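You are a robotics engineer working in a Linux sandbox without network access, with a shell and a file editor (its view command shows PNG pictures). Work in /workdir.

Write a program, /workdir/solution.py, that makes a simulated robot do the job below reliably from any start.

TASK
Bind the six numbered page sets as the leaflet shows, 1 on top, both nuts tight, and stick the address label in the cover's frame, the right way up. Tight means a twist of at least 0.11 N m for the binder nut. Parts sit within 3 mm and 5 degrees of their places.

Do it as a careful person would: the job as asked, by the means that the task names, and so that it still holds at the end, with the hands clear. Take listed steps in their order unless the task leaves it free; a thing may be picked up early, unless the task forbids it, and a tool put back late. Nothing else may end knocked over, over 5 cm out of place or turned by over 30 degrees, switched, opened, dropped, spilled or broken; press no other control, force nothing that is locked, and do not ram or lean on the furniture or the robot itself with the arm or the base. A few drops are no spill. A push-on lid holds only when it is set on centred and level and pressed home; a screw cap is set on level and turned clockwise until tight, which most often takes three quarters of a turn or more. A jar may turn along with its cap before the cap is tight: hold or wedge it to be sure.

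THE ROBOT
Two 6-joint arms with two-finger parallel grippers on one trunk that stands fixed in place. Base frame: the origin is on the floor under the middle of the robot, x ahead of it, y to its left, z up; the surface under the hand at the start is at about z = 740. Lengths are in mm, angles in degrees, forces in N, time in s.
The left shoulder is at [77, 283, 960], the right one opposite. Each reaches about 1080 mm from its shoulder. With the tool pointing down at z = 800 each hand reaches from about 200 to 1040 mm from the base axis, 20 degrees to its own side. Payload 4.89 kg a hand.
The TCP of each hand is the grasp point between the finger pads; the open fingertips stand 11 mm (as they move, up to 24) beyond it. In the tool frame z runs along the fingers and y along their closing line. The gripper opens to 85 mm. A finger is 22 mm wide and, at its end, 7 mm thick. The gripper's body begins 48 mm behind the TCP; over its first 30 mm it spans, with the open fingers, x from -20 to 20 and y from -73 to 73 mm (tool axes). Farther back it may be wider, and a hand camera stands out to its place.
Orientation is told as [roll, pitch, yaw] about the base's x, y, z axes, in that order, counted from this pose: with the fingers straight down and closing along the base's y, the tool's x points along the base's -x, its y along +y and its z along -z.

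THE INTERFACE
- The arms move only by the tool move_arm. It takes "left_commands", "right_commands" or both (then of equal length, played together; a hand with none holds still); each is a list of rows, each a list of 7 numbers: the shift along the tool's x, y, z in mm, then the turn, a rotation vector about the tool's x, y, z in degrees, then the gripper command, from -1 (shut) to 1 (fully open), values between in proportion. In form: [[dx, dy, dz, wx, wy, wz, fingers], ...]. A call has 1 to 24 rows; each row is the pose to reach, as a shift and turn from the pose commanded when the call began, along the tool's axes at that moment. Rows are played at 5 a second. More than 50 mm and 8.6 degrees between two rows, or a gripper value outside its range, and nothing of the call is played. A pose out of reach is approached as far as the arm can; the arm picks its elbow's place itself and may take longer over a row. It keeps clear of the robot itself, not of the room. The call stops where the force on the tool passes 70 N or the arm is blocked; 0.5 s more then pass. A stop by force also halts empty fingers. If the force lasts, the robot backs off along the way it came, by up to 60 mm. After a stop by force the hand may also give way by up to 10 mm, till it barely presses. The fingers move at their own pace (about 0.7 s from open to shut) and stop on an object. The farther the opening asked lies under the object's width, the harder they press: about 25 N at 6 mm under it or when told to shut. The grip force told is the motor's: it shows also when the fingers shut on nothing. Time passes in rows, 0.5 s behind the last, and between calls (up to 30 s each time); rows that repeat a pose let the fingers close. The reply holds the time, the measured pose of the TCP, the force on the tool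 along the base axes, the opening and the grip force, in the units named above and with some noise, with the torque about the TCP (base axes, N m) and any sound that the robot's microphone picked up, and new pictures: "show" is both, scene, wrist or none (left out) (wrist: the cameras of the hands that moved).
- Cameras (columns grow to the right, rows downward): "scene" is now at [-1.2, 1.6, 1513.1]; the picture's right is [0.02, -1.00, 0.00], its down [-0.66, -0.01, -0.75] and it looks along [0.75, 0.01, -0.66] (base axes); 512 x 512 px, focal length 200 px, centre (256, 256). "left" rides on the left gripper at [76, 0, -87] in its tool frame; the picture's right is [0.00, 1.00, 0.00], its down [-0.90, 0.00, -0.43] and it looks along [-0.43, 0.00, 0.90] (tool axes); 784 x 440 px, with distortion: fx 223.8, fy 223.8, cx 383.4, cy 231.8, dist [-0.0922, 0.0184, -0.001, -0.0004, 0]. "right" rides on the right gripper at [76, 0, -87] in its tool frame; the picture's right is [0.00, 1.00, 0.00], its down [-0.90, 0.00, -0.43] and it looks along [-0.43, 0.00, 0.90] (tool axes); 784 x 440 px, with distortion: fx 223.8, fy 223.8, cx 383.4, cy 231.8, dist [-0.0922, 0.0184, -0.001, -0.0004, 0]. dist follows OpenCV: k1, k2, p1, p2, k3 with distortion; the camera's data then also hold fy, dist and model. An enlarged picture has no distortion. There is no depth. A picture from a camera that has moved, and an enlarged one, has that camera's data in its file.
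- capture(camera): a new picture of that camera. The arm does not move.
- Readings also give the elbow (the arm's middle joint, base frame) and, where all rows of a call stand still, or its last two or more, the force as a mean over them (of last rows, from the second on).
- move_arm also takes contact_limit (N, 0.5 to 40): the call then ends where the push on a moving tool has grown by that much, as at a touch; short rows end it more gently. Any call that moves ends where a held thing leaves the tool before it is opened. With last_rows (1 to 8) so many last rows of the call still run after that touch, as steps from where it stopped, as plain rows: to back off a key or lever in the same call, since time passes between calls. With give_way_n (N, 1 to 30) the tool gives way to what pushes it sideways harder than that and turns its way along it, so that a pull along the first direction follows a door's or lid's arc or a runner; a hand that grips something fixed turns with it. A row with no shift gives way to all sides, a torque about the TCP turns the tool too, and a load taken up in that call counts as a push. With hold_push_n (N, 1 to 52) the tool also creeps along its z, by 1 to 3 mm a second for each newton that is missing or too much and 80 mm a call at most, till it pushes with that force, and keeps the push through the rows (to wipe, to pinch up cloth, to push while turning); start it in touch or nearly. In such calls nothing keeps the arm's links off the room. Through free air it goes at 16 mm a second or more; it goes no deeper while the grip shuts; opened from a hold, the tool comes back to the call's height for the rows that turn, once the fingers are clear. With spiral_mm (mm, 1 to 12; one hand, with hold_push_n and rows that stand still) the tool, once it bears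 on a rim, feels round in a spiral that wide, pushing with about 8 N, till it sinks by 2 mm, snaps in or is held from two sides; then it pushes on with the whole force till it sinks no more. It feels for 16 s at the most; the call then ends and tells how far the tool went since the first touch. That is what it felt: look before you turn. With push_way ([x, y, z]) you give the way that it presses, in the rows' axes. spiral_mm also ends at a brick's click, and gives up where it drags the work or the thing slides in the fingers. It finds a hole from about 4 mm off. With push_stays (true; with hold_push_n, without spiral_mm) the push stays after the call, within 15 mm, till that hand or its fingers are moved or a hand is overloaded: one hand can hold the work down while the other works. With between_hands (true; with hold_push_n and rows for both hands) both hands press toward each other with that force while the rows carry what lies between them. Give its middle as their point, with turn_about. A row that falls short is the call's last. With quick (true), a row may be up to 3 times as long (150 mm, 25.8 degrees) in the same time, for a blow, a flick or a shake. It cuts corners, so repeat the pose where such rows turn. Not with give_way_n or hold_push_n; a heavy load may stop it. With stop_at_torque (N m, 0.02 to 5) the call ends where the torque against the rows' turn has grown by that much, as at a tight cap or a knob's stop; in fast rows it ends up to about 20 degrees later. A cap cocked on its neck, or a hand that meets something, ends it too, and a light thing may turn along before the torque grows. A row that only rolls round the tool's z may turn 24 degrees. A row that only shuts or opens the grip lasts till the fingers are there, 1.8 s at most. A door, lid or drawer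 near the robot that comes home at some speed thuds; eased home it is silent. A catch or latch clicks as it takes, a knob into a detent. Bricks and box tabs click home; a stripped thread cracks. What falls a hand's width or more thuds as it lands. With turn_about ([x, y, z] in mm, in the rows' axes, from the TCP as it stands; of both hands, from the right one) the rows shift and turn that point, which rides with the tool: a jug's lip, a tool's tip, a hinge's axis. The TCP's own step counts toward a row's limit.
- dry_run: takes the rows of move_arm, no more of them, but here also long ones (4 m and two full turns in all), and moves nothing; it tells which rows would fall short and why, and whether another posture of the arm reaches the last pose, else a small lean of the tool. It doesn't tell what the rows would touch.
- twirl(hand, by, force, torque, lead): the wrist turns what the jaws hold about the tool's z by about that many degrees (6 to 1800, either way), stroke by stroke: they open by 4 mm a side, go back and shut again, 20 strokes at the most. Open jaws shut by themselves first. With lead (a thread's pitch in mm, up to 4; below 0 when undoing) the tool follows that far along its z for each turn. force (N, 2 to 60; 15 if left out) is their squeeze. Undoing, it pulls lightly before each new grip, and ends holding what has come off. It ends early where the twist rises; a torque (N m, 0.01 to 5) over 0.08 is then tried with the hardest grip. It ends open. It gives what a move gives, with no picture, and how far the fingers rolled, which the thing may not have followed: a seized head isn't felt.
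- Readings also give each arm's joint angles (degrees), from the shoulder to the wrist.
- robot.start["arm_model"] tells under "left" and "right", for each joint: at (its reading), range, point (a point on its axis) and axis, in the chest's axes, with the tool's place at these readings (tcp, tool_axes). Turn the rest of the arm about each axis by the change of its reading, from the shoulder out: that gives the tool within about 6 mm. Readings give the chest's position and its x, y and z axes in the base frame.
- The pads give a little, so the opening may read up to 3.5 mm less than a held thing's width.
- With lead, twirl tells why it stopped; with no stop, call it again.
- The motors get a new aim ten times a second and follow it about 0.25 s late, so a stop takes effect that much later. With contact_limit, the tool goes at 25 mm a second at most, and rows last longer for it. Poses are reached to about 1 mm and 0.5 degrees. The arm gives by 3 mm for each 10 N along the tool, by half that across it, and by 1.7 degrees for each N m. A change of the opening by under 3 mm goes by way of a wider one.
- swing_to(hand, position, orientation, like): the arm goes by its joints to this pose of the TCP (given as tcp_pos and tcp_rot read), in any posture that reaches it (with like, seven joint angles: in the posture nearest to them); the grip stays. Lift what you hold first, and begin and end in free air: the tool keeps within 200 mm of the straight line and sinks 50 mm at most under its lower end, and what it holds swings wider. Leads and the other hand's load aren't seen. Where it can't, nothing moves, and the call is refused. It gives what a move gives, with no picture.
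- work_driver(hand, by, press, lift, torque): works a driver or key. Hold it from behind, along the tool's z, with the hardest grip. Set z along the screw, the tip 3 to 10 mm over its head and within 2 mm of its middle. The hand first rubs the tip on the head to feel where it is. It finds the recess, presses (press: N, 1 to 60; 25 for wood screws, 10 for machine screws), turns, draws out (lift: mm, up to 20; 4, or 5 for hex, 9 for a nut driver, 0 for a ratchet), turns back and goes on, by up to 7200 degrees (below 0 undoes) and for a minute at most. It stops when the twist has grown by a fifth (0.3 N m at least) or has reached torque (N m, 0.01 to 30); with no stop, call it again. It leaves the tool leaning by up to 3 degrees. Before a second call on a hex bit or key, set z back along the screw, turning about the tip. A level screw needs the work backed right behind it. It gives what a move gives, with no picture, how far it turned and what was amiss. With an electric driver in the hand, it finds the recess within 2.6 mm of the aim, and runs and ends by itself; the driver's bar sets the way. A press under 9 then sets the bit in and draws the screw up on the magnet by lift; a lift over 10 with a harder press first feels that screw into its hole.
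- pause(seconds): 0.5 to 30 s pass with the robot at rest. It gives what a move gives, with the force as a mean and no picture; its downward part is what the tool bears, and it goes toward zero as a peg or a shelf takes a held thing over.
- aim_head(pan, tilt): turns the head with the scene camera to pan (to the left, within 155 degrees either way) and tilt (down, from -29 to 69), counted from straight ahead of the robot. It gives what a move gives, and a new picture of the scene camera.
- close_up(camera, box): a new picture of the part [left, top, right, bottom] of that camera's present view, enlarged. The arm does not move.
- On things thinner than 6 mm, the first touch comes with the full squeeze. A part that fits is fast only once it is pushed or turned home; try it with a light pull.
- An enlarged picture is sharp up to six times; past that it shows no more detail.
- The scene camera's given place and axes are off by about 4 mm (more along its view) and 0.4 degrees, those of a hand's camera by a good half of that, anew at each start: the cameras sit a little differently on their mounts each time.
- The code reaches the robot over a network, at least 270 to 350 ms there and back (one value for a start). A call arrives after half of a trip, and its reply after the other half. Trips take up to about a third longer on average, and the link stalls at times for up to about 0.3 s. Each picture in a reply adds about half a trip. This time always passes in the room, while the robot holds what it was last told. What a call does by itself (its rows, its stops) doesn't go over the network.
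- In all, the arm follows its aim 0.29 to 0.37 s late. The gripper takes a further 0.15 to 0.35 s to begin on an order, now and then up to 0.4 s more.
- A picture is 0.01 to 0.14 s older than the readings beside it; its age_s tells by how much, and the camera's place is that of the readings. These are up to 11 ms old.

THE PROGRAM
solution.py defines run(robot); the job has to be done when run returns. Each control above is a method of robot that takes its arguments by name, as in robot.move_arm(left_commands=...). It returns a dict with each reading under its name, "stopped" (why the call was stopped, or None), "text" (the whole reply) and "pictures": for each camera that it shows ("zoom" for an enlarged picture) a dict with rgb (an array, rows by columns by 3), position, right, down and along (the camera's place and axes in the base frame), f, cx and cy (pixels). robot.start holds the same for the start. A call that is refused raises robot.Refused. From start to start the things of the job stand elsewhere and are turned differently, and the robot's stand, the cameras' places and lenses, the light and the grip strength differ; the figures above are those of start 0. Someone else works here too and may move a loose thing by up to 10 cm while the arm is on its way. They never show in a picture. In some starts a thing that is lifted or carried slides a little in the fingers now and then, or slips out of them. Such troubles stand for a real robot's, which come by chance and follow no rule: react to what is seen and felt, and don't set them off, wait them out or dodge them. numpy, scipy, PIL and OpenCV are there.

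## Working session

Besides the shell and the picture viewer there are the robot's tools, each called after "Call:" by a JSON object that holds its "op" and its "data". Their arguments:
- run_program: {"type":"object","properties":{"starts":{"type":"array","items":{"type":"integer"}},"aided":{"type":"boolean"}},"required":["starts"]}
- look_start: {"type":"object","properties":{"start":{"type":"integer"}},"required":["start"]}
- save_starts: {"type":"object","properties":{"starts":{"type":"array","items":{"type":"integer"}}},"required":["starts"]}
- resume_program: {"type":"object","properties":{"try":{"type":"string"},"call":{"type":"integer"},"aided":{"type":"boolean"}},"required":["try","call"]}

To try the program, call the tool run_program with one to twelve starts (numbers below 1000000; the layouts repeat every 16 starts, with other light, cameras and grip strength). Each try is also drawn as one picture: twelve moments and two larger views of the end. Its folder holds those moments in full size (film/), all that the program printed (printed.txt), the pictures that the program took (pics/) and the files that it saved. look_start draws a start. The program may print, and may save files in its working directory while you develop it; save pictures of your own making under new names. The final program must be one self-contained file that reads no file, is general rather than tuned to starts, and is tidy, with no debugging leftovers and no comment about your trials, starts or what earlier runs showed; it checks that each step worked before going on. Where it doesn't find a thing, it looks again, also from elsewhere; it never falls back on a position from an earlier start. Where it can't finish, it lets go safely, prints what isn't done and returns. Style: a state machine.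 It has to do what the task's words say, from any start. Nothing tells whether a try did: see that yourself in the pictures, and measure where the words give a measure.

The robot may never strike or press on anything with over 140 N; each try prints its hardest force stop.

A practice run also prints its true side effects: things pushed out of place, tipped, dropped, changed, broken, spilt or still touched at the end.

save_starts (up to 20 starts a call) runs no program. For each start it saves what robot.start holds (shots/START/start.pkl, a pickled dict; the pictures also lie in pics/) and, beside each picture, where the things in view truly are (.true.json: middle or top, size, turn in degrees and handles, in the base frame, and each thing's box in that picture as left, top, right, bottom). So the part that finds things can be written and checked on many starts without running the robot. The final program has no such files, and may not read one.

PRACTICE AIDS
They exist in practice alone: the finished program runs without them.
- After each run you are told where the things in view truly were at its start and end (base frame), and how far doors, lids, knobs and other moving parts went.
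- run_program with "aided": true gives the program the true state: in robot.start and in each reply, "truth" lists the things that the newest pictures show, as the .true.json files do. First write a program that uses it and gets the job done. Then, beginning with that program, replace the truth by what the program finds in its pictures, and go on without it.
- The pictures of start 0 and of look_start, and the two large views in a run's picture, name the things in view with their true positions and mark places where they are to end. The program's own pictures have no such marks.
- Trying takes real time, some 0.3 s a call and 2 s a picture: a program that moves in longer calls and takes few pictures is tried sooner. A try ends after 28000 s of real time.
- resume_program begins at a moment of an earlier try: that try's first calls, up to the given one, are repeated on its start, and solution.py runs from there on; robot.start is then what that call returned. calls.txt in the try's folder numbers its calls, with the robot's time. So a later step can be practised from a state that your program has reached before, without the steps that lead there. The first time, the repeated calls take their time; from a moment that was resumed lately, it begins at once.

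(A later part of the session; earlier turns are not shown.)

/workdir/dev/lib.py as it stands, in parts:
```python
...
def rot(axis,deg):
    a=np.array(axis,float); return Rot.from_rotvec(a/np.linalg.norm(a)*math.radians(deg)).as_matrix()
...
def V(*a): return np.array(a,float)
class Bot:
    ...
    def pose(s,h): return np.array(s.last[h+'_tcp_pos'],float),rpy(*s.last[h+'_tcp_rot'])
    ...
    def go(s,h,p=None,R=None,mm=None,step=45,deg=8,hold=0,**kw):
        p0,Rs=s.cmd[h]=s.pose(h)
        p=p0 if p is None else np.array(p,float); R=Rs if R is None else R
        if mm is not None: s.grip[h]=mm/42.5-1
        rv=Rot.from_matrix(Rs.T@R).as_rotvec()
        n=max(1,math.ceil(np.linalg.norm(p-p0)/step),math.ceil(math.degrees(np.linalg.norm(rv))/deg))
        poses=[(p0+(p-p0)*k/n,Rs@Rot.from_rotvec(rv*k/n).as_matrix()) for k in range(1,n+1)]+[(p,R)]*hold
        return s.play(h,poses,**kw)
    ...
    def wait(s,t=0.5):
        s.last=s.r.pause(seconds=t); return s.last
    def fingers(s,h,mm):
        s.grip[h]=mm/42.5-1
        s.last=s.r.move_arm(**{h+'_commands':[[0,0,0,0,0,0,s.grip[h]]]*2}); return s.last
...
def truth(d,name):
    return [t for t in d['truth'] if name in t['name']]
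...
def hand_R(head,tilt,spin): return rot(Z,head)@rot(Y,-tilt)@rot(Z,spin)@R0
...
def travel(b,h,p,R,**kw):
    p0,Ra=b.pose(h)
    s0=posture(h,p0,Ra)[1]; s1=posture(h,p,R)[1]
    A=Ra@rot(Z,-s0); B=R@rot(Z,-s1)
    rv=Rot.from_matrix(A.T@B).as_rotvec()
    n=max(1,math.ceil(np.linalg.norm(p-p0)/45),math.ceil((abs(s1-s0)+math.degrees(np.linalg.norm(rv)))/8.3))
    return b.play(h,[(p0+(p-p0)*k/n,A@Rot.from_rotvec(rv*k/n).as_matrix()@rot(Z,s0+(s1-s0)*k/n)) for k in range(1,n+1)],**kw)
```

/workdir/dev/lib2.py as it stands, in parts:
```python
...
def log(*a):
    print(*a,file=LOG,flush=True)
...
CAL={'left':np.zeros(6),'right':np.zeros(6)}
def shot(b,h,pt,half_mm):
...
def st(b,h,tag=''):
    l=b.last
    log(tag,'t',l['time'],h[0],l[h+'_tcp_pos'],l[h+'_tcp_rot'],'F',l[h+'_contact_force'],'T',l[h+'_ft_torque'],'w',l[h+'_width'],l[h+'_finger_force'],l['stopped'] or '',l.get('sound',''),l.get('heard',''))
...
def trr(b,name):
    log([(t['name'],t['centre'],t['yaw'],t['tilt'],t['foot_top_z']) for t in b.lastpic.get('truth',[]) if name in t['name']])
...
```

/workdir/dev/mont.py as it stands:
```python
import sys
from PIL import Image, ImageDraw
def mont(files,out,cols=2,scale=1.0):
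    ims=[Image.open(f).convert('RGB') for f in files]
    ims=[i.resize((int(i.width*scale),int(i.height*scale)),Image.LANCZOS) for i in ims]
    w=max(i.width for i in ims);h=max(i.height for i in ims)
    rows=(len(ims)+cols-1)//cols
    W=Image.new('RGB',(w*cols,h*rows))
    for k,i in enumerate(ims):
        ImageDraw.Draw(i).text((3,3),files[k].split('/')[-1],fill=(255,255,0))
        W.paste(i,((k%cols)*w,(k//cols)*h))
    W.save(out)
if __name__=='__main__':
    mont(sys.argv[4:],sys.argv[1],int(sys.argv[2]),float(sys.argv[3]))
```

View /tmp/m.png

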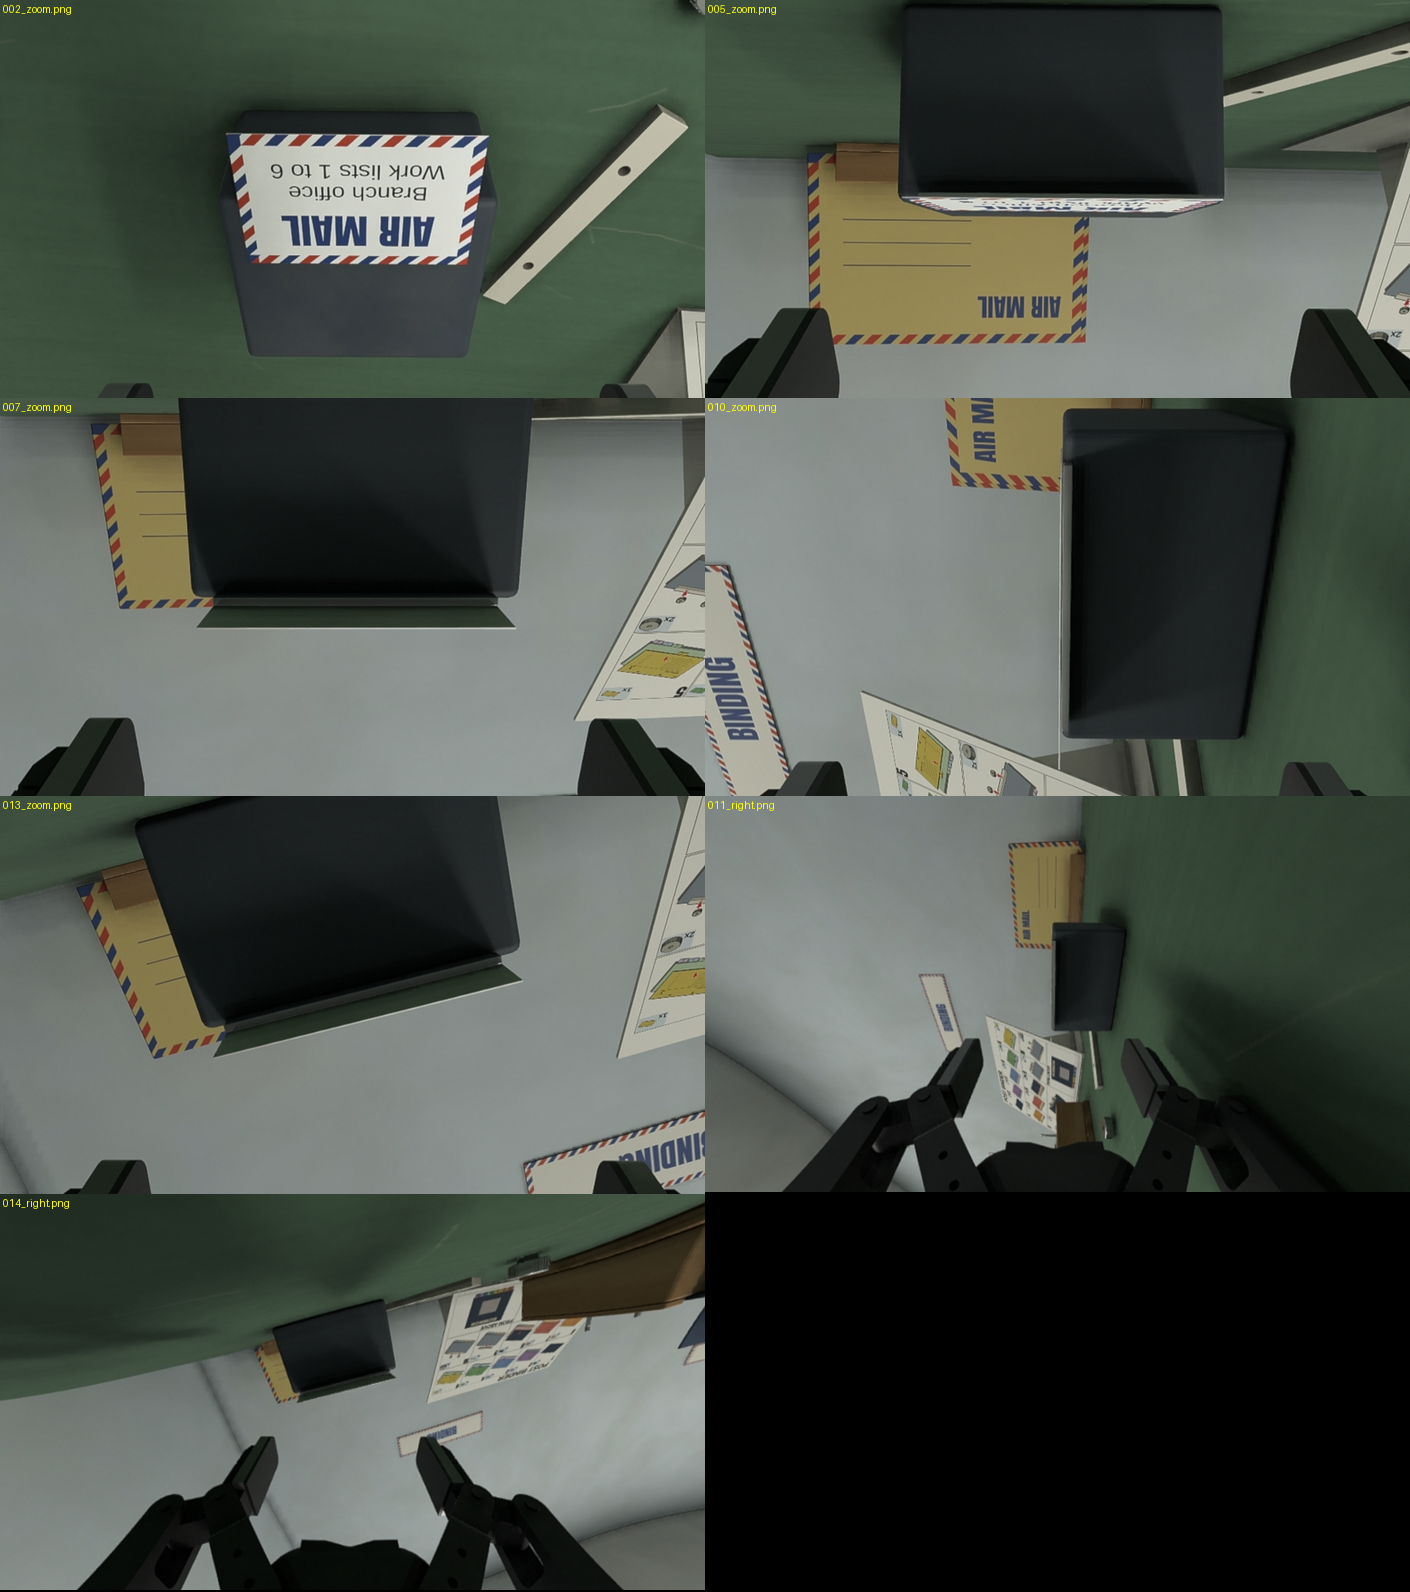

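View /workdir/runs/011_start3/film.png

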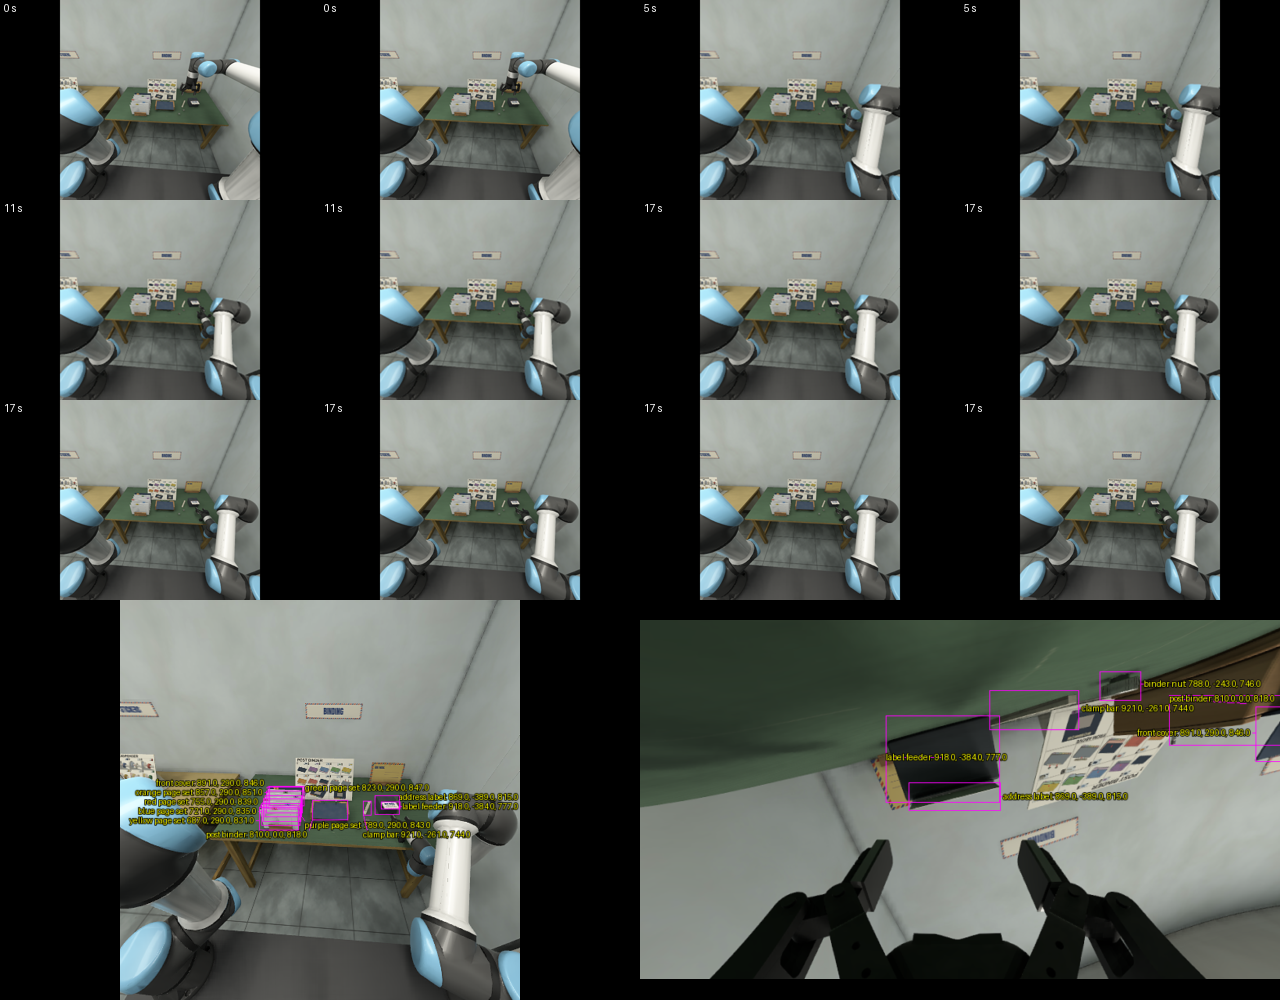

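```bash
cd /workdir; cat > dev/e10.py <<'EOF'
def run(robot):
    b=Bot(robot); h='right'
    CAL['right']=V(-0.62,-1.92,2.16,-0.03,-0.29,0.01)
    t=truth(robot.start,'label')[0]
    C=V(*t['centre']); yaw=t['yaw']+90
    u=rot(Z,yaw)@X; v=rot(Z,yaw)@Y
    E=C-34*u
    R=hand_R(-65,65,90); p=V(700,-60,900)
    travel(b,'left',p+V(0,0,100),R); b.go('left',p,R)
    def see(tag):
        st(b,h,tag); q,Q=b.pose(h); shot(b,'left',q+40*Q[:,2],60); trr(b,'label')
    b.grip[h]=20/42.5-1
    R=hand_R(yaw,85,90)
    G=E+12*u-24*R[:,2]
    travel(b,h,G-60*u+V(0,0,100),R); b.go(h,G-40*u,R); b.go(h,G,R,step=10); see('at')
    b.fingers(h,0); see('shut')
    G,R=b.pose(h)
    for d in (V(0,0,5),V(0,0,15)-3*u,V(0,0,30)-10*u,V(0,0,60)-20*u,V(0,0,100)-40*u):
        b.go(h,G+d,R,step=4); see(str(d))
    b.wait(2); see('wait')
    p,R=b.pose(h)
    b.go(h,p,hand_R(yaw,60,90)); see('tilt60')
    b.go(h,p,hand_R(yaw,100,90)); see('tilt100')
    b.go(h,p,hand_R(yaw,80,90)); b.fingers(h,20); see('open'); b.wait(2); see('open')
    b.go(h,p,hand_R(yaw,45,90)); see('open tilt'); b.wait(5); see('open')
EOF
cat dev/lib.py dev/lib2.py dev/e10.py > solution.py
```

```text
(no output)
```

Call:
{"op": "run_program", "data": {"starts": [3], "aided": true}}

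```text
start 3: the program ran to its end; ended at 58 s after 34 calls; force stops 0; side effects: none; picture: runs/012_start3/film.png
truly, at the start (base frame, mm): red page set middle [755.0, 290.0, 839.0], turned -90.0 degrees; orange page set middle [857.0, 290.0, 851.0], turned -90.0 degrees; yellow page set middle [687.0, 290.0, 831.0], turned -90.0 degrees; green page set middle [823.0, 290.0, 847.0], turned -90.0 degrees; blue page set middle [721.0, 290.0, 835.0], turned -90.0 degrees; purple page set middle [789.0, 290.0, 843.0], turned -90.0 degrees; front cover middle [891.0, 290.0, 846.0], turned -90.0 degrees; address label middle [869.0, -389.0, 815.0], turned -84.0 degrees; clamp bar middle [921.0, -261.0, 744.0], turned -22.0 degrees; binder nut middle [721.0, -178.0, 746.0], turned 172.0 degrees; binder nut middle [788.0, -243.0, 746.0], turned 129.0 degrees; post binder middle [810.0, 0.0, 818.0], turned -90.0 degrees
truly, at the end (base frame, mm): red page set middle [755.0, 290.0, 839.0], turned -90.0 degrees; orange page set middle [857.0, 290.0, 851.0], turned -90.0 degrees; yellow page set middle [687.0, 290.0, 831.0], turned -90.0 degrees; green page set middle [823.0, 290.0, 847.0], turned -90.0 degrees; blue page set middle [721.0, 290.0, 835.0], turned -90.0 degrees; purple page set middle [789.0, 290.0, 843.0], turned -90.0 degrees; front cover middle [891.0, 290.0, 846.0], turned -90.0 degrees; address label middle [869.0, -389.0, 815.0], turned -84.0 degrees; clamp bar middle [921.0, -261.0, 744.0], turned -22.0 degrees; binder nut middle [721.0, -178.0, 746.0], turned 172.0 degrees; binder nut middle [788.0, -243.0, 746.0], turned 129.0 degrees; post binder middle [810.0, 0.0, 818.0], turned -90.0 degrees; label feeder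 middle [918.0, -384.0, 777.0], turned -84.0 degrees; leaflet middle [1085.0, 50.0, 873.0], turned -90.0 degrees
STOP stopped in row 5 (right hand): the arm was blocked (forearm on something outside); the commanded pose is now the measured one
```

```bash
cd /workdir; cat runs/012_start3/log.txt; python3 dev/mont.py /tmp/m.png 3 0.6 runs/012_start3/pics/*zoom.png
```

```text
at t 18.1 r [810.8, -396.2, 817.4] [-84.9, 0.1, 95.8] F [0.5, -0.5, 0.2] T [-0.02, -0.02, 0.02] w 20.7 0.0 stopped in row 5 (right hand): the arm was blocked (forearm on something outside); the commanded pose is now the measured one  
[('address label', [869.0, -389.0, 815.0], -84.0, 0, [815.0, 816.0]), ('label feeder', [918.0, -384.0, 777.0], -84.0, 0, [740.0, 815.0])]
shut t 20.3 r [810.8, -396.3, 817.4] [-84.9, 0.1, 95.8] F [-0.3, 0.0, 1.0] T [-0.02, 0.0, 0.0] w 0.0 16.0   
[('address label', [869.0, -389.0, 815.0], -84.0, 0, [815.0, 816.0]), ('label feeder', [918.0, -384.0, 777.0], -84.0, 0, [740.0, 815.0])]
[0. 0. 5.] t 22.1 r [811.1, -396.1, 821.7] [-84.9, 0.1, 95.8] F [0.2, 0.3, -0.2] T [0.02, 0.0, 0.03] w 0.0 16.1   
[('address label', [869.0, -389.0, 815.0], -84.0, 0, [815.0, 816.0]), ('label feeder', [918.0, -384.0, 777.0], -84.0, 0, [740.0, 815.0])]
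[-2.98 -0.31 15.  ] t 24.1 r [807.9, -397.4, 832.0] [-84.9, 0.1, 95.8] F [-0.1, -0.3, 0.1] T [0.05, 0.04, -0.02] w 0.0 16.1   
[('address label', [869.0, -389.0, 815.0], -84.0, 0, [815.0, 816.0]), ('label feeder', [918.0, -384.0, 777.0], -84.0, 0, [740.0, 815.0])]
[-9.95 -1.05 30.  ] t 26.5 r [801.5, -397.5, 848.3] [-84.9, 0.1, 95.8] F [-0.6, 0.9, -0.3] T [0.03, 0.02, -0.01] w 0.0 15.4   
[('address label', [869.0, -389.0, 815.0], -84.0, 0, [815.0, 816.0]), ('label feeder', [918.0, -384.0, 777.0], -84.0, 0, [740.0, 815.0])]
[-19.89  -2.09  60.  ] t 29.5 r [790.2, -397.7, 877.1] [-84.9, 0.1, 95.8] F [-0.5, 0.1, -0.5] T [0.0, -0.01, -0.01] w 0.0 15.6   
[('address label', [869.0, -389.0, 815.0], -84.0, 0, [815.0, 816.0]), ('label feeder', [918.0, -384.0, 777.0], -84.0, 0, [740.0, 815.0])]
[-39.78  -4.18 100.  ] t 33.4 r [770.8, -400.2, 918.2] [-84.9, 0.1, 95.8] F [0.3, -0.1, 0.6] T [0.03, 0.01, -0.01] w 0.0 16.5   
[('address label', [869.0, -389.0, 815.0], -84.0, 0, [815.0, 816.0]), ('label feeder', [918.0, -384.0, 777.0], -84.0, 0, [740.0, 815.0])]
wait t 36.7 r [770.8, -400.1, 918.2] [-84.9, 0.1, 95.8] F [0.1, -0.3, 0.5] T [0.01, -0.01, -0.01] w 0.0 16.2   
[('address label', [869.0, -389.0, 815.0], -84.0, 0, [815.0, 816.0]), ('label feeder', [918.0, -384.0, 777.0], -84.0, 0, [740.0, 815.0])]
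tilt60 t 38.9 r [770.9, -400.1, 917.3] [-59.9, -0.1, 96.1] F [0.2, -0.2, -0.2] T [-0.05, 0.02, 0.03] w 0.0 15.8   
[('address label', [869.0, -389.0, 815.0], -84.0, 0, [815.0, 816.0]), ('label feeder', [918.0, -384.0, 777.0], -84.0, 0, [740.0, 815.0])]
tilt100 t 41.5 r [770.0, -400.4, 917.9] [-99.8, 0.2, 96.1] F [0.1, 0.3, 0.3] T [-0.01, 0.0, 0.0] w 0.0 16.6   
[('address label', [869.0, -389.0, 815.0], -84.0, 0, [815.0, 816.0]), ('label feeder', [918.0, -384.0, 777.0], -84.0, 0, [740.0, 815.0])]
open t 45.4 r [772.5, -400.3, 919.5] [-80.5, -0.1, 95.8] F [-0.4, -0.2, -0.2] T [-0.02, -0.01, 0.02] w 19.9 0.1   
[('address label', [869.0, -389.0, 815.0], -84.0, 0, [815.0, 816.0]), ('label feeder', [918.0, -384.0, 777.0], -84.0, 0, [740.0, 815.0])]
open t 48.8 r [772.5, -400.3, 919.6] [-80.5, -0.1, 95.8] F [-0.3, -0.1, -0.6] T [-0.05, -0.01, -0.01] w 19.9 0.0   
[('address label', [869.0, -389.0, 815.0], -84.0, 0, [815.0, 816.0]), ('label feeder', [918.0, -384.0, 777.0], -84.0, 0, [740.0, 815.0])]
open tilt t 51.2 r [769.7, -400.5, 917.9] [-44.9, 0.1, 96.1] F [-0.3, -0.7, -0.2] T [0.01, -0.03, 0.0] w 19.9 0.0   
[('address label', [869.0, -389.0, 815.0], -84.0, 0, [815.0, 816.0]), ('label feeder', [918.0, -384.0, 777.0], -84.0, 0, [740.0, 815.0])]
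open t 57.5 r [769.9, -400.5, 918.1] [-44.9, 0.2, 96.1] F [-0.5, -0.9, 0.3] T [-0.01, -0.02, -0.01] w 19.9 0.0   
[('address label', [869.0, -389.0, 815.0], -84.0, 0, [815.0, 816.0]), ('label feeder', [918.0, -384.0, 777.0], -84.0, 0, [740.0, 815.0])]
```

View /tmp/m.png

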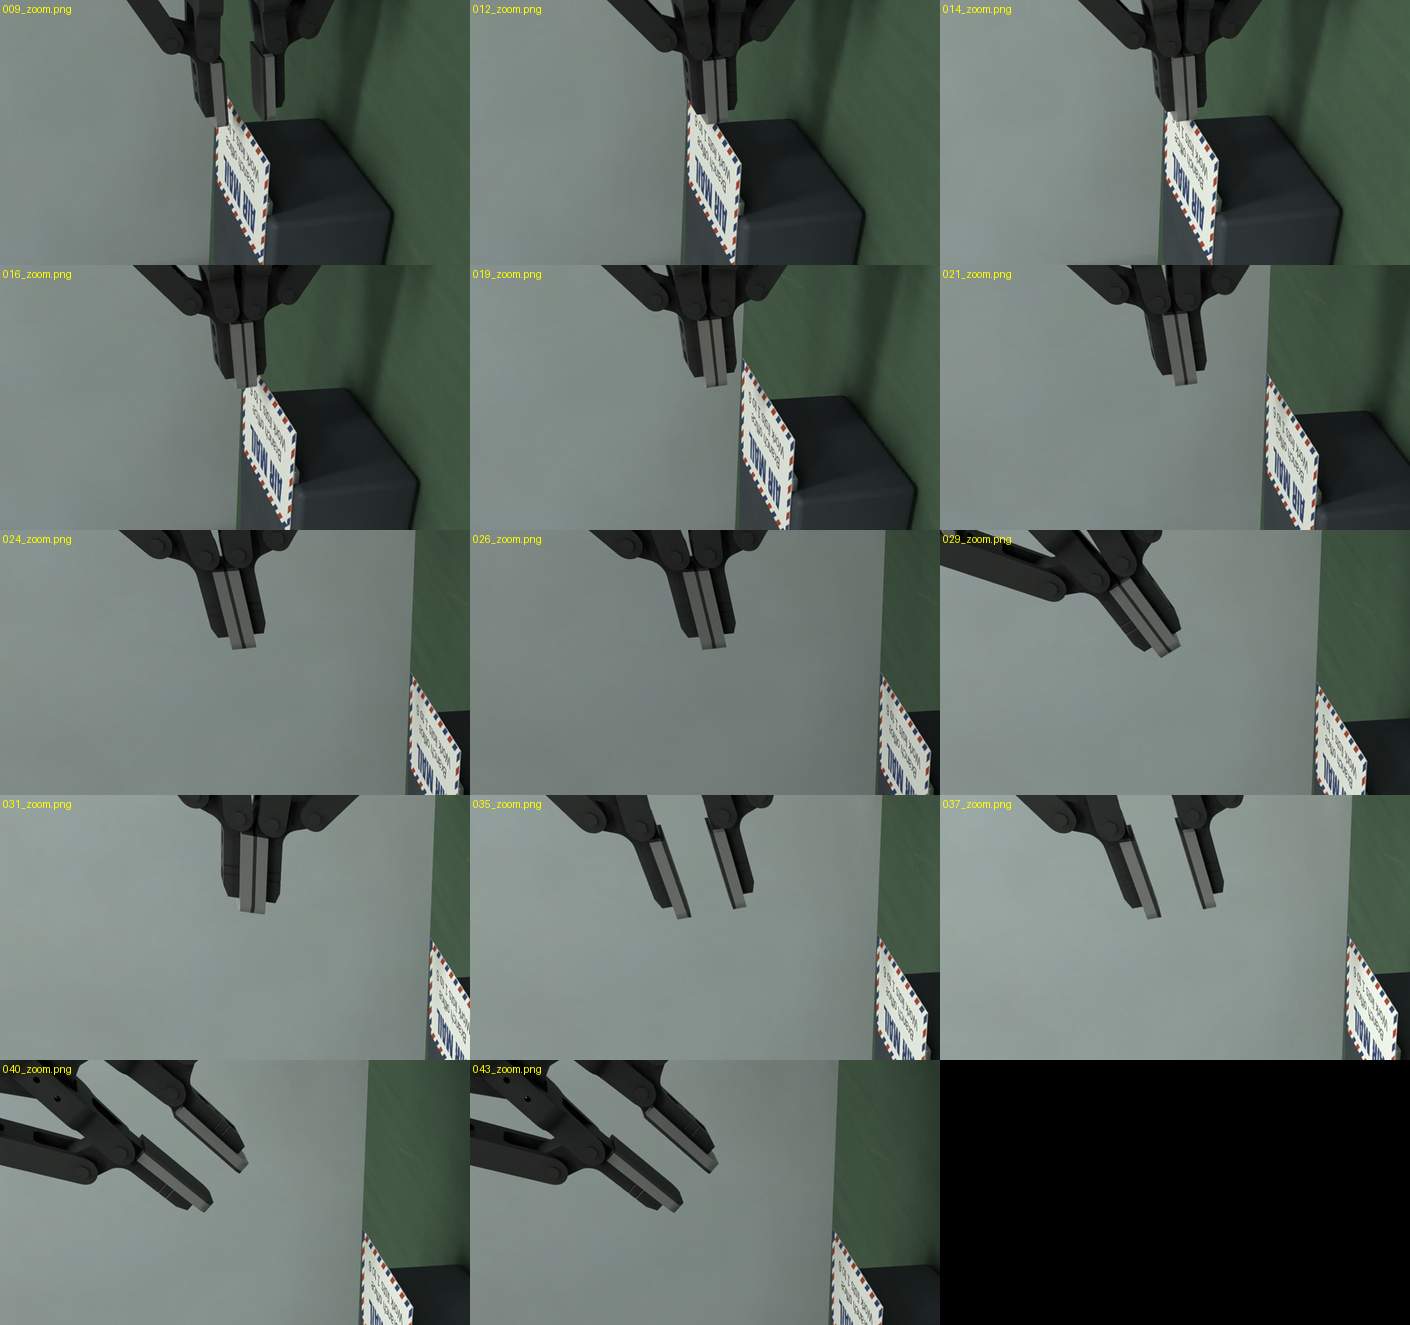

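```bash
cd /workdir; sed -i 's/R=hand_R(yaw,85,90)/R=hand_R(yaw,72,90)/; s/R=hand_R(-65,65,90); p=V(700,-60,900)/R=hand_R(-65,65,180); p=V(740,-110,880)/' dev/e10.py; cat dev/lib.py dev/lib2.py dev/e10.py > solution.py
```

```text
(no output)
```

```bash
cd /workdir; python3 - <<'EOF'
import re
s=open('dev/e10.py').read()
s=s.replace("R=hand_R(-65,65,180); p=V(740,-110,880)","R=hand_R(-65,65,90); p=V(700,-60,870)")
open('dev/e10.py','w').write(s)
EOF
cat dev/lib.py dev/lib2.py dev/e10.py > solution.py
cat > dev/mont.py <<'EOF'
import sys
from PIL import Image, ImageDraw
def mont(files,out,cols=2,scale=1.0,rot=0):
    ims=[Image.open(f).convert('RGB').rotate(rot,expand=True) for f in files]
    ims=[i.resize((int(i.width*scale),int(i.height*scale)),Image.LANCZOS) for i in ims]
    w=max(i.width for i in ims);h=max(i.height for i in ims)
    rows=(len(ims)+cols-1)//cols
    W=Image.new('RGB',(w*cols,h*rows))
    for k,i in enumerate(ims):
        ImageDraw.Draw(i).text((3,3),'/'.join(files[k].split('/')[-3::2]),fill=(255,255,0))
        W.paste(i,((k%cols)*w,(k//cols)*h))
    W.save(out)
if __name__=='__main__':
    sc=sys.argv[3].split(',')
    mont(sys.argv[4:],sys.argv[1],int(sys.argv[2]),float(sc[0]),int(sc[1]) if len(sc)>1 else 0)
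EOF
```

```text
(no output)
```

Call:
{"op": "run_program", "data": {"starts": [3], "aided": true}}

```text
start 3: the program ran to its end; ended at 59 s after 34 calls; force stops 0; side effects: none; picture: runs/013_start3/film.png
truly, at the start (base frame, mm): red page set middle [755.0, 290.0, 839.0], turned -90.0 degrees; orange page set middle [857.0, 290.0, 851.0], turned -90.0 degrees; yellow page set middle [687.0, 290.0, 831.0], turned -90.0 degrees; green page set middle [823.0, 290.0, 847.0], turned -90.0 degrees; blue page set middle [721.0, 290.0, 835.0], turned -90.0 degrees; purple page set middle [789.0, 290.0, 843.0], turned -90.0 degrees; front cover middle [891.0, 290.0, 846.0], turned -90.0 degrees; address label middle [869.0, -389.0, 815.0], turned -84.0 degrees; clamp bar middle [921.0, -261.0, 744.0], turned -22.0 degrees; binder nut middle [721.0, -178.0, 746.0], turned 172.0 degrees; binder nut middle [788.0, -243.0, 746.0], turned 129.0 degrees; post binder middle [810.0, 0.0, 818.0], turned -90.0 degrees
truly, at the end (base frame, mm): red page set middle [755.0, 290.0, 839.0], turned -90.0 degrees; orange page set middle [857.0, 290.0, 851.0], turned -90.0 degrees; yellow page set middle [687.0, 290.0, 831.0], turned -90.0 degrees; green page set middle [823.0, 290.0, 847.0], turned -90.0 degrees; blue page set middle [721.0, 290.0, 835.0], turned -90.0 degrees; purple page set middle [789.0, 290.0, 843.0], turned -90.0 degrees; front cover middle [891.0, 290.0, 846.0], turned -90.0 degrees; address label middle [808.0, -394.0, 815.0], turned -85.0 degrees; clamp bar middle [921.0, -261.0, 744.0], turned -22.0 degrees; binder nut middle [721.0, -178.0, 746.0], turned 172.0 degrees; binder nut middle [788.0, -243.0, 746.0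], turned 129.0 degrees; post binder middle [810.0, 0.0, 818.0], turned -90.0 degrees; label feeder middle [857.0, -390.0, 777.0], turned -85.0 degrees; leaflet middle [1085.0, 50.0, 873.0], turned -90.0 degrees
STOP stopped in row 8 (right hand): the held thing left the tool; the commanded pose is now the measured one
```

```bash
cd /workdir; cat runs/013_start3/log.txt | cut -c1-170; python3 dev/mont.py /tmp/m.png 7 0.5,-90 runs/013_start3/pics/*zoom.png
```

```text
at t 17.8 r [824.8, -394.8, 823.7] [-72.0, 0.3, 96.4] F [0.1, 0.4, -0.1] T [-0.04, -0.01, 0.0] w 20.3 0.0   
[('address label', [869.0, -389.0, 815.0], -84.0, 0, [815.0, 816.0]), ('label feeder', [918.0, -384.0, 777.0], -84.0, 0, [740.0, 815.0])]
shut t 20.2 r [825.2, -394.9, 825.8] [-72.4, 0.1, 96.3] F [0.9, 0.7, 4.3] T [0.22, -0.12, 0.14] w 0.5 15.2   
[('address label', [869.0, -389.0, 819.0], -84.0, 0, [815.0, 822.0]), ('label feeder', [918.0, -384.0, 777.0], -84.0, 0, [740.0, 815.0])]
[0. 0. 5.] t 22.1 r [825.7, -394.8, 826.7] [-71.5, 0.0, 96.2] F [-0.7, 1.2, -6.3] T [0.17, 0.23, 0.02] w 0.9 14.7   
[('address label', [869.0, -389.0, 819.0], -84.0, 0, [815.0, 823.0]), ('label feeder', [918.0, -384.0, 777.0], -84.0, 0, [740.0, 815.0])]
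[-2.98 -0.31 15.  ] t 24.3 r [824.3, -395.7, 836.8] [-71.8, 0.1, 96.2] F [5.9, 1.0, -12.9] T [0.17, 0.37, -0.02] w 2.7 17.0   
[('address label', [867.0, -390.0, 827.0], -84.0, 3, [819.0, 834.0]), ('label feeder', [914.0, -385.0, 781.0], -84.0, 3, [740.0, 821.0])]
[-9.95 -1.05 30.  ] t 26.9 r [813.5, -396.2, 858.8] [-72.5, -0.3, 96.3] F [4.0, 0.1, -14.3] T [0.35, 0.4, -0.19] w 3.9 19.2   
[('address label', [855.0, -391.0, 842.0], -86.0, 11, [828.0, 855.0]), ('label feeder', [896.0, -388.0, 788.0], -86.0, 11, [740.0, 836.0])]
[-19.89  -2.09  60.  ] t 30.2 r [802.8, -396.2, 893.8] [-73.5, 0.5, 96.5] F [0.6, 0.8, 0.4] T [-0.02, 0.0, -0.02] w 0.1 16.3 stopped in row 8 (right hand): the held thing
[('address label', [808.0, -394.0, 815.0], -85.0, 0, [815.0, 816.0]), ('label feeder', [857.0, -390.0, 777.0], -85.0, 0, [740.0, 815.0])]
[-39.78  -4.18 100.  ] t 33.6 r [785.5, -399.1, 925.1] [-72.5, -0.1, 96.5] F [-0.3, -0.5, -0.6] T [-0.02, 0.01, -0.02] w 0.1 16.3   
[('address label', [808.0, -394.0, 815.0], -85.0, 0, [815.0, 816.0]), ('label feeder', [857.0, -390.0, 777.0], -85.0, 0, [740.0, 815.0])]
wait t 37.0 r [785.5, -399.0, 925.0] [-72.5, -0.1, 96.5] F [0.9, 0.2, -0.3] T [0.0, 0.02, 0.0] w 0.1 15.7   
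[('address label', [808.0, -394.0, 815.0], -85.0, 0, [815.0, 816.0]), ('label feeder', [857.0, -390.0, 777.0], -85.0, 0, [740.0, 815.0])]
tilt60 t 38.8 r [786.1, -399.9, 924.6] [-59.9, 0.2, 95.7] F [0.4, -0.5, 0.7] T [0.02, 0.03, -0.02] w 0.1 16.3   
[('address label', [808.0, -394.0, 815.0], -85.0, 0, [815.0, 816.0]), ('label feeder', [857.0, -390.0, 777.0], -85.0, 0, [740.0, 815.0])]
tilt100 t 41.4 r [781.9, -397.5, 928.0] [-99.7, 0.2, 96.2] F [-0.3, 0.4, -0.6] T [0.02, 0.01, 0.03] w 0.1 15.6   
[('address label', [808.0, -394.0, 815.0], -85.0, 0, [815.0, 816.0]), ('label feeder', [857.0, -390.0, 777.0], -85.0, 0, [740.0, 815.0])]
open t 46.7 r [784.6, -398.4, 936.5] [-80.0, -0.1, 95.9] F [-1.1, -1.0, 0.1] T [-0.01, -0.02, 0.02] w 20.1 0.0   
[('address label', [808.0, -394.0, 815.0], -85.0, 0, [815.0, 816.0]), ('label feeder', [857.0, -390.0, 777.0], -85.0, 0, [740.0, 815.0])]
open t 50.0 r [784.6, -398.4, 936.5] [-80.0, -0.1, 95.9] F [0.1, 0.3, -0.8] T [-0.07, -0.02, -0.03] w 20.1 0.0   
[('address label', [808.0, -394.0, 815.0], -85.0, 0, [815.0, 816.0]), ('label feeder', [857.0, -390.0, 777.0], -85.0, 0, [740.0, 815.0])]
open tilt t 52.4 r [784.2, -399.6, 924.4] [-45.2, 0.3, 96.2] F [0.1, -0.1, -0.5] T [0.02, -0.02, -0.04] w 20.1 0.0   
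[('address label', [808.0, -394.0, 815.0], -85.0, 0, [815.0, 816.0]), ('label feeder', [857.0, -390.0, 777.0], -85.0, 0, [740.0, 815.0])]
open t 58.8 r [784.4, -399.4, 924.6] [-45.3, 0.3, 96.2] F [0.4, 0.2, 0.4] T [0.0, -0.04, 0.02] w 20.1 0.0   
[('address label', [808.0, -394.0, 815.0], -85.0, 0, [815.0, 816.0]), ('label feeder', [857.0, -390.0, 777.0], -85.0, 0, [740.0, 815.0])]
```

View /tmp/m.png

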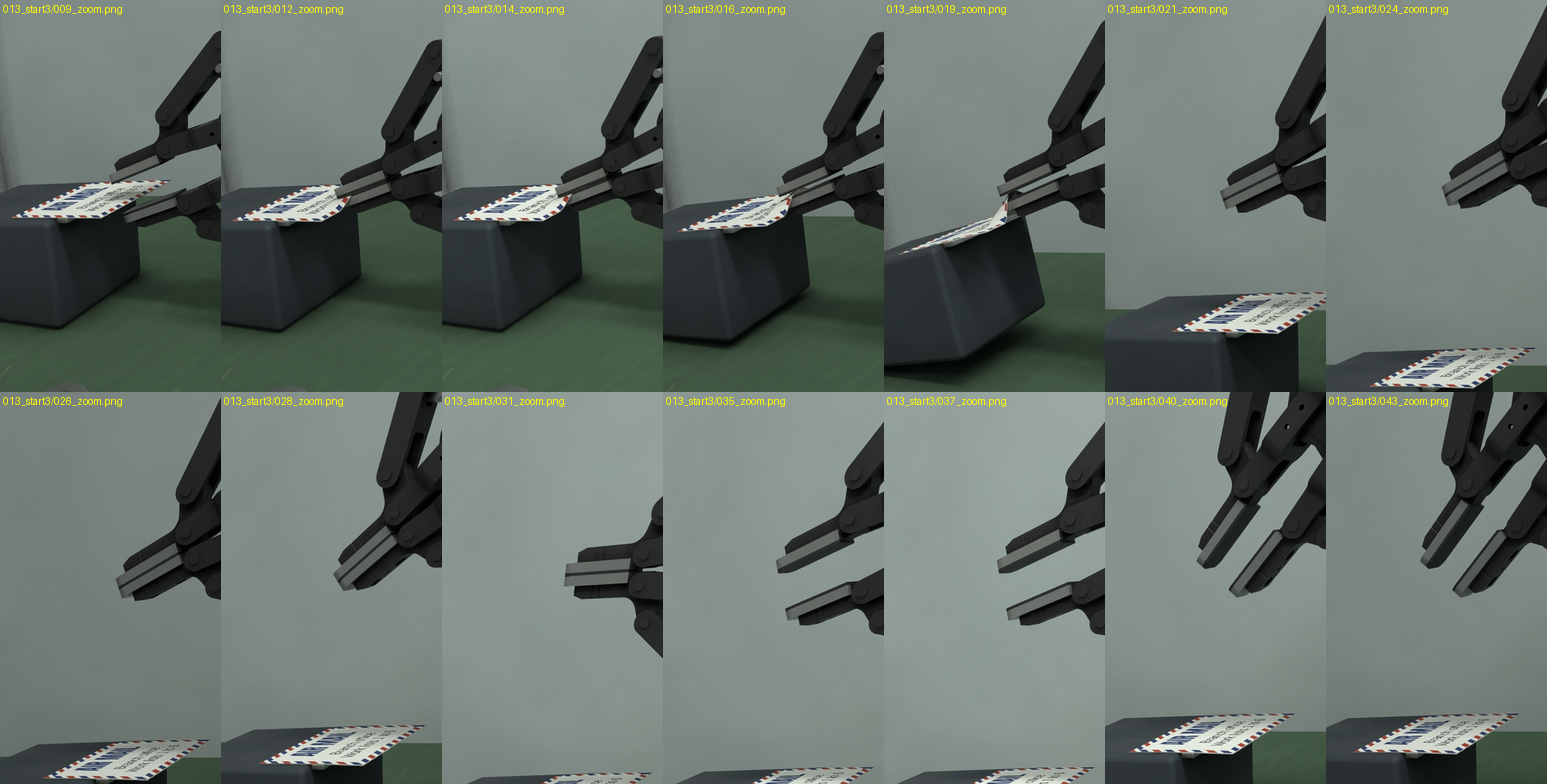

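```bash
cd /workdir; cat > dev/e11.py <<'EOF'
def run(robot):
    b=Bot(robot); h='right'
    t=truth(robot.start,'label')[0]
    C=V(*t['centre']); yaw=t['yaw']+90
    var={869:'level',855:'axis',810:'peel',876:'peel2'}[int(C[0])]; log(var)
    u=rot(Z,yaw)@X; v=rot(Z,yaw)@Y
    H=C+(-34+22.7)*u+V(0,0,0.3)
    R=hand_R(-65,65,90); p=V(C[0]-150,C[1]+320,900)
    travel(b,'left',p+V(0,0,100),R); b.go('left',p,R)
    def see(tag):
        st(b,h,tag); q,Q=b.pose(h); shot(b,'left',q+40*Q[:,2],50); trr(b,'label')
    b.grip[h]=24/42.5-1
    R=hand_R(yaw,72,90)
    G=H-34*R[:,2]
    travel(b,h,G-60*u+V(0,0,100),R); b.go(h,G-30*u,R); b.go(h,G,R,step=10); see('at')
    b.fingers(h,0); see('shut')
    G,R=b.pose(h)
    if var.startswith('peel'):
        for tl in ((50,30,10) if var=='peel' else (45,)):
            R=hand_R(yaw,tl,90); G=H-34*R[:,2]; b.go(h,G,R,deg=4); see('tilt %d'%tl)
    d=-u if var=='level' else -R[:,2]
    for k in (2,4,7,10,15,20,30,50):
        b.go(h,G+d*k,R,step=3); see(str(k))
        if np.linalg.norm(b.last[h+'_contact_force'])>16: break
EOF
cat dev/lib.py dev/lib2.py dev/e11.py > solution.py
```

```text
(no output)
```

Call:
{"op": "run_program", "data": {"starts": [3,2,6,12], "aided": true}}

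```text
start 3: the program ran to its end; ended at 37 s after 25 calls; force stops 0; side effects: pb label is still touched; picture: runs/014_start3/film.png
truly, at the start (base frame, mm): red page set middle [755.0, 290.0, 839.0], turned -90.0 degrees; orange page set middle [857.0, 290.0, 851.0], turned -90.0 degrees; yellow page set middle [687.0, 290.0, 831.0], turned -90.0 degrees; green page set middle [823.0, 290.0, 847.0], turned -90.0 degrees; blue page set middle [721.0, 290.0, 835.0], turned -90.0 degrees; purple page set middle [789.0, 290.0, 843.0], turned -90.0 degrees; front cover middle [891.0, 290.0, 846.0], turned -90.0 degrees; address label middle [869.0, -389.0, 815.0], turned -84.0 degrees; clamp bar middle [921.0, -261.0, 744.0], turned -22.0 degrees; binder nut middle [721.0, -178.0, 746.0], turned 172.0 degrees; binder nut middle [788.0, -243.0, 746.0], turned 129.0 degrees; post binder middle [810.0, 0.0, 818.0], turned -90.0 degrees
truly, at the end (base frame, mm): red page set middle [755.0, 290.0, 839.0], turned -90.0 degrees; orange page set middle [857.0, 290.0, 851.0], turned -90.0 degrees; yellow page set middle [687.0, 290.0, 831.0], turned -90.0 degrees; green page set middle [823.0, 290.0, 847.0], turned -90.0 degrees; blue page set middle [721.0, 290.0, 835.0], turned -90.0 degrees; purple page set middle [789.0, 290.0, 843.0], turned -90.0 degrees; front cover middle [891.0, 290.0, 846.0], turned -90.0 degrees; address label middle [825.0, -395.0, 818.0], turned -86.0 degrees; clamp bar middle [921.0, -261.0, 744.0], turned -22.0 degrees; binder nut middle [721.0, -178.0, 746.0], turned 172.0 degrees; binder nut middle [788.0, -243.0, 746.0], turned 129.0 degrees; label feeder middle [874.0, -392.0, 777.0], turned -87.0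 degrees; post binder middle [810.0, 0.0, 818.0], turned -90.0 degrees; leaflet middle [1085.0, 50.0, 873.0], turned -90.0 degrees

start 2: the program ran to its end; ended at 22 s after 12 calls; force stops 0; side effects: pb label is still touched; picture: runs/014_start2/film.png
truly, at the start (base frame, mm): red page set middle [755.0, 340.0, 839.0], turned -90.0 degrees; orange page set middle [857.0, 340.0, 851.0], turned -90.0 degrees; yellow page set middle [687.0, 340.0, 831.0], turned -90.0 degrees; green page set middle [823.0, 340.0, 847.0], turned -90.0 degrees; blue page set middle [721.0, 340.0, 835.0], turned -90.0 degrees; purple page set middle [789.0, 340.0, 843.0], turned -90.0 degrees; front cover middle [891.0, 340.0, 846.0], turned -90.0 degrees; address label middle [855.0, -332.0, 815.0], turned -94.0 degrees; clamp bar middle [688.0, 8.0, 744.0], turned -98.0 degrees; binder nut middle [933.0, -111.0, 746.0], turned -97.0 degrees; binder nut middle [792.0, -148.0, 746.0], turned 69.0 degrees; post binder middle [810.0, 50.0, 818.0], turned -90.0 degrees
truly, at the end (base frame, mm): red page set middle [755.0, 340.0, 839.0], turned -90.0 degrees; orange page set middle [857.0, 340.0, 851.0], turned -90.0 degrees; yellow page set middle [687.0, 340.0, 831.0], turned -90.0 degrees; green page set middle [823.0, 340.0, 847.0], turned -90.0 degrees; blue page set middle [721.0, 340.0, 835.0], turned -90.0 degrees; purple page set middle [789.0, 340.0, 843.0], turned -90.0 degrees; front cover middle [891.0, 340.0, 846.0], turned -90.0 degrees; address label middle [855.0, -332.0, 819.0], turned -94.0 degrees; clamp bar middle [688.0, 8.0, 744.0], turned -98.0 degrees; binder nut middle [792.0, -148.0, 746.0], turned 69.0 degrees;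 label feeder middle [904.0, -336.0, 778.0], turned -94.0 degrees; post binder middle [810.0, 50.0, 818.0], turned -90.0 degrees; leaflet middle [1117.0, -16.0, 873.0], turned -80.0 degrees

start 6: the program ran to its end; ended at 32 s after 22 calls; force stops 0; side effects: pb label is still touched; picture: runs/014_start6/film.png
truly, at the start (base frame, mm): red page set middle [755.0, 340.0, 839.0], turned -90.0 degrees; orange page set middle [857.0, 340.0, 851.0], turned -90.0 degrees; yellow page set middle [687.0, 340.0, 831.0], turned -90.0 degrees; green page set middle [823.0, 340.0, 847.0], turned -90.0 degrees; blue page set middle [721.0, 340.0, 835.0], turned -90.0 degrees; purple page set middle [789.0, 340.0, 843.0], turned -90.0 degrees; front cover middle [891.0, 340.0, 846.0], turned -90.0 degrees; address label middle [810.0, -345.0, 815.0], turned -94.0 degrees; clamp bar middle [864.0, -174.0, 744.0], turned 7.0 degrees; binder nut middle [826.0, -108.0, 746.0], turned -107.0 degrees; binder nut middle [849.0, -242.0, 746.0], turned -44.0 degrees; label feeder middle [858.0, -349.0, 777.0], turned -94.0 degrees; post binder middle [810.0, 50.0, 818.0], turned -90.0 degrees
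truly, at the end (base frame, mm): red page set middle [755.0, 340.0, 839.0], turned -90.0 degrees; orange page set middle [857.0, 340.0, 851.0], turned -90.0 degrees; yellow page set middle [687.0, 340.0, 831.0], turned -90.0 degrees; green page set middle [823.0, 340.0, 847.0], turned -90.0 degrees; blue page set middle [721.0, 340.0, 835.0], turned -90.0 degrees; purple page set middle [789.0, 340.0, 843.0], turned -90.0 degrees; front cover middle [891.0, 340.0, 846.0], turned -90.0 degrees; address label middle [809.0, -343.0, 834.0], turned -94.0 degrees; clamp bar middle [864.0, -174.0, 744.0], turned 7.0 degrees; binder nut middle [826.0, -108.0, 746.0], turned -107.0 degrees; binder nut middle [849.0, -242.0, 746.0], turned -44.0 degrees; label feeder middle [855.0, -347.0, 782.0], turned -94.0 degrees; post binder middle [810.0, 50.0, 818.0], turned -90.0 degrees

start 12: the program ran to its end; ended at 39 s after 26 calls; force stops 0; side effects: pb label is still touched; picture: runs/014_start12/film.png
truly, at the start (base frame, mm): red page set middle [755.0, 340.0, 839.0], turned -90.0 degrees; orange page set middle [857.0, 340.0, 851.0], turned -90.0 degrees; yellow page set middle [687.0, 340.0, 831.0], turned -90.0 degrees; green page set middle [823.0, 340.0, 847.0], turned -90.0 degrees; blue page set middle [721.0, 340.0, 835.0], turned -90.0 degrees; purple page set middle [789.0, 340.0, 843.0], turned -90.0 degrees; front cover middle [891.0, 340.0, 846.0], turned -90.0 degrees; address label middle [876.0, -253.0, 815.0], turned -89.0 degrees; clamp bar middle [752.0, -115.0, 744.0], turned 1.0 degrees; binder nut middle [832.0, -223.0, 746.0], turned 29.0 degrees; binder nut middle [715.0, -287.0, 746.0], turned 124.0 degrees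; post binder middle [810.0, 50.0, 818.0], turned -90.0 degrees
truly, at the end (base frame, mm): red page set middle [755.0, 340.0, 839.0], turned -90.0 degrees; orange page set middle [857.0, 340.0, 851.0], turned -90.0 degrees; yellow page set middle [687.0, 340.0, 831.0], turned -90.0 degrees; green page set middle [823.0, 340.0, 847.0], turned -90.0 degrees; blue page set middle [721.0, 340.0, 835.0], turned -90.0 degrees; purple page set middle [789.0, 340.0, 843.0], turned -90.0 degrees; front cover middle [891.0, 340.0, 846.0], turned -90.0 degrees; address label middle [841.0, -253.0, 851.0], turned -90.0 degrees; clamp bar middle [752.0, -115.0, 744.0], turned 1.0 degrees; binder nut middle [832.0, -223.0, 746.0], turned 29.0 degrees; binder nut middle [715.0, -287.0, 746.0], turned 124.0 degrees; label feeder middle [875.0, -253.0, 794.0], turned -90.0 degrees; post binder middle [810.0, 50.0, 818.0], turned -90.0 degrees; leaflet middle [1054.0, 141.0, 873.0], turned -90.0 degrees
```

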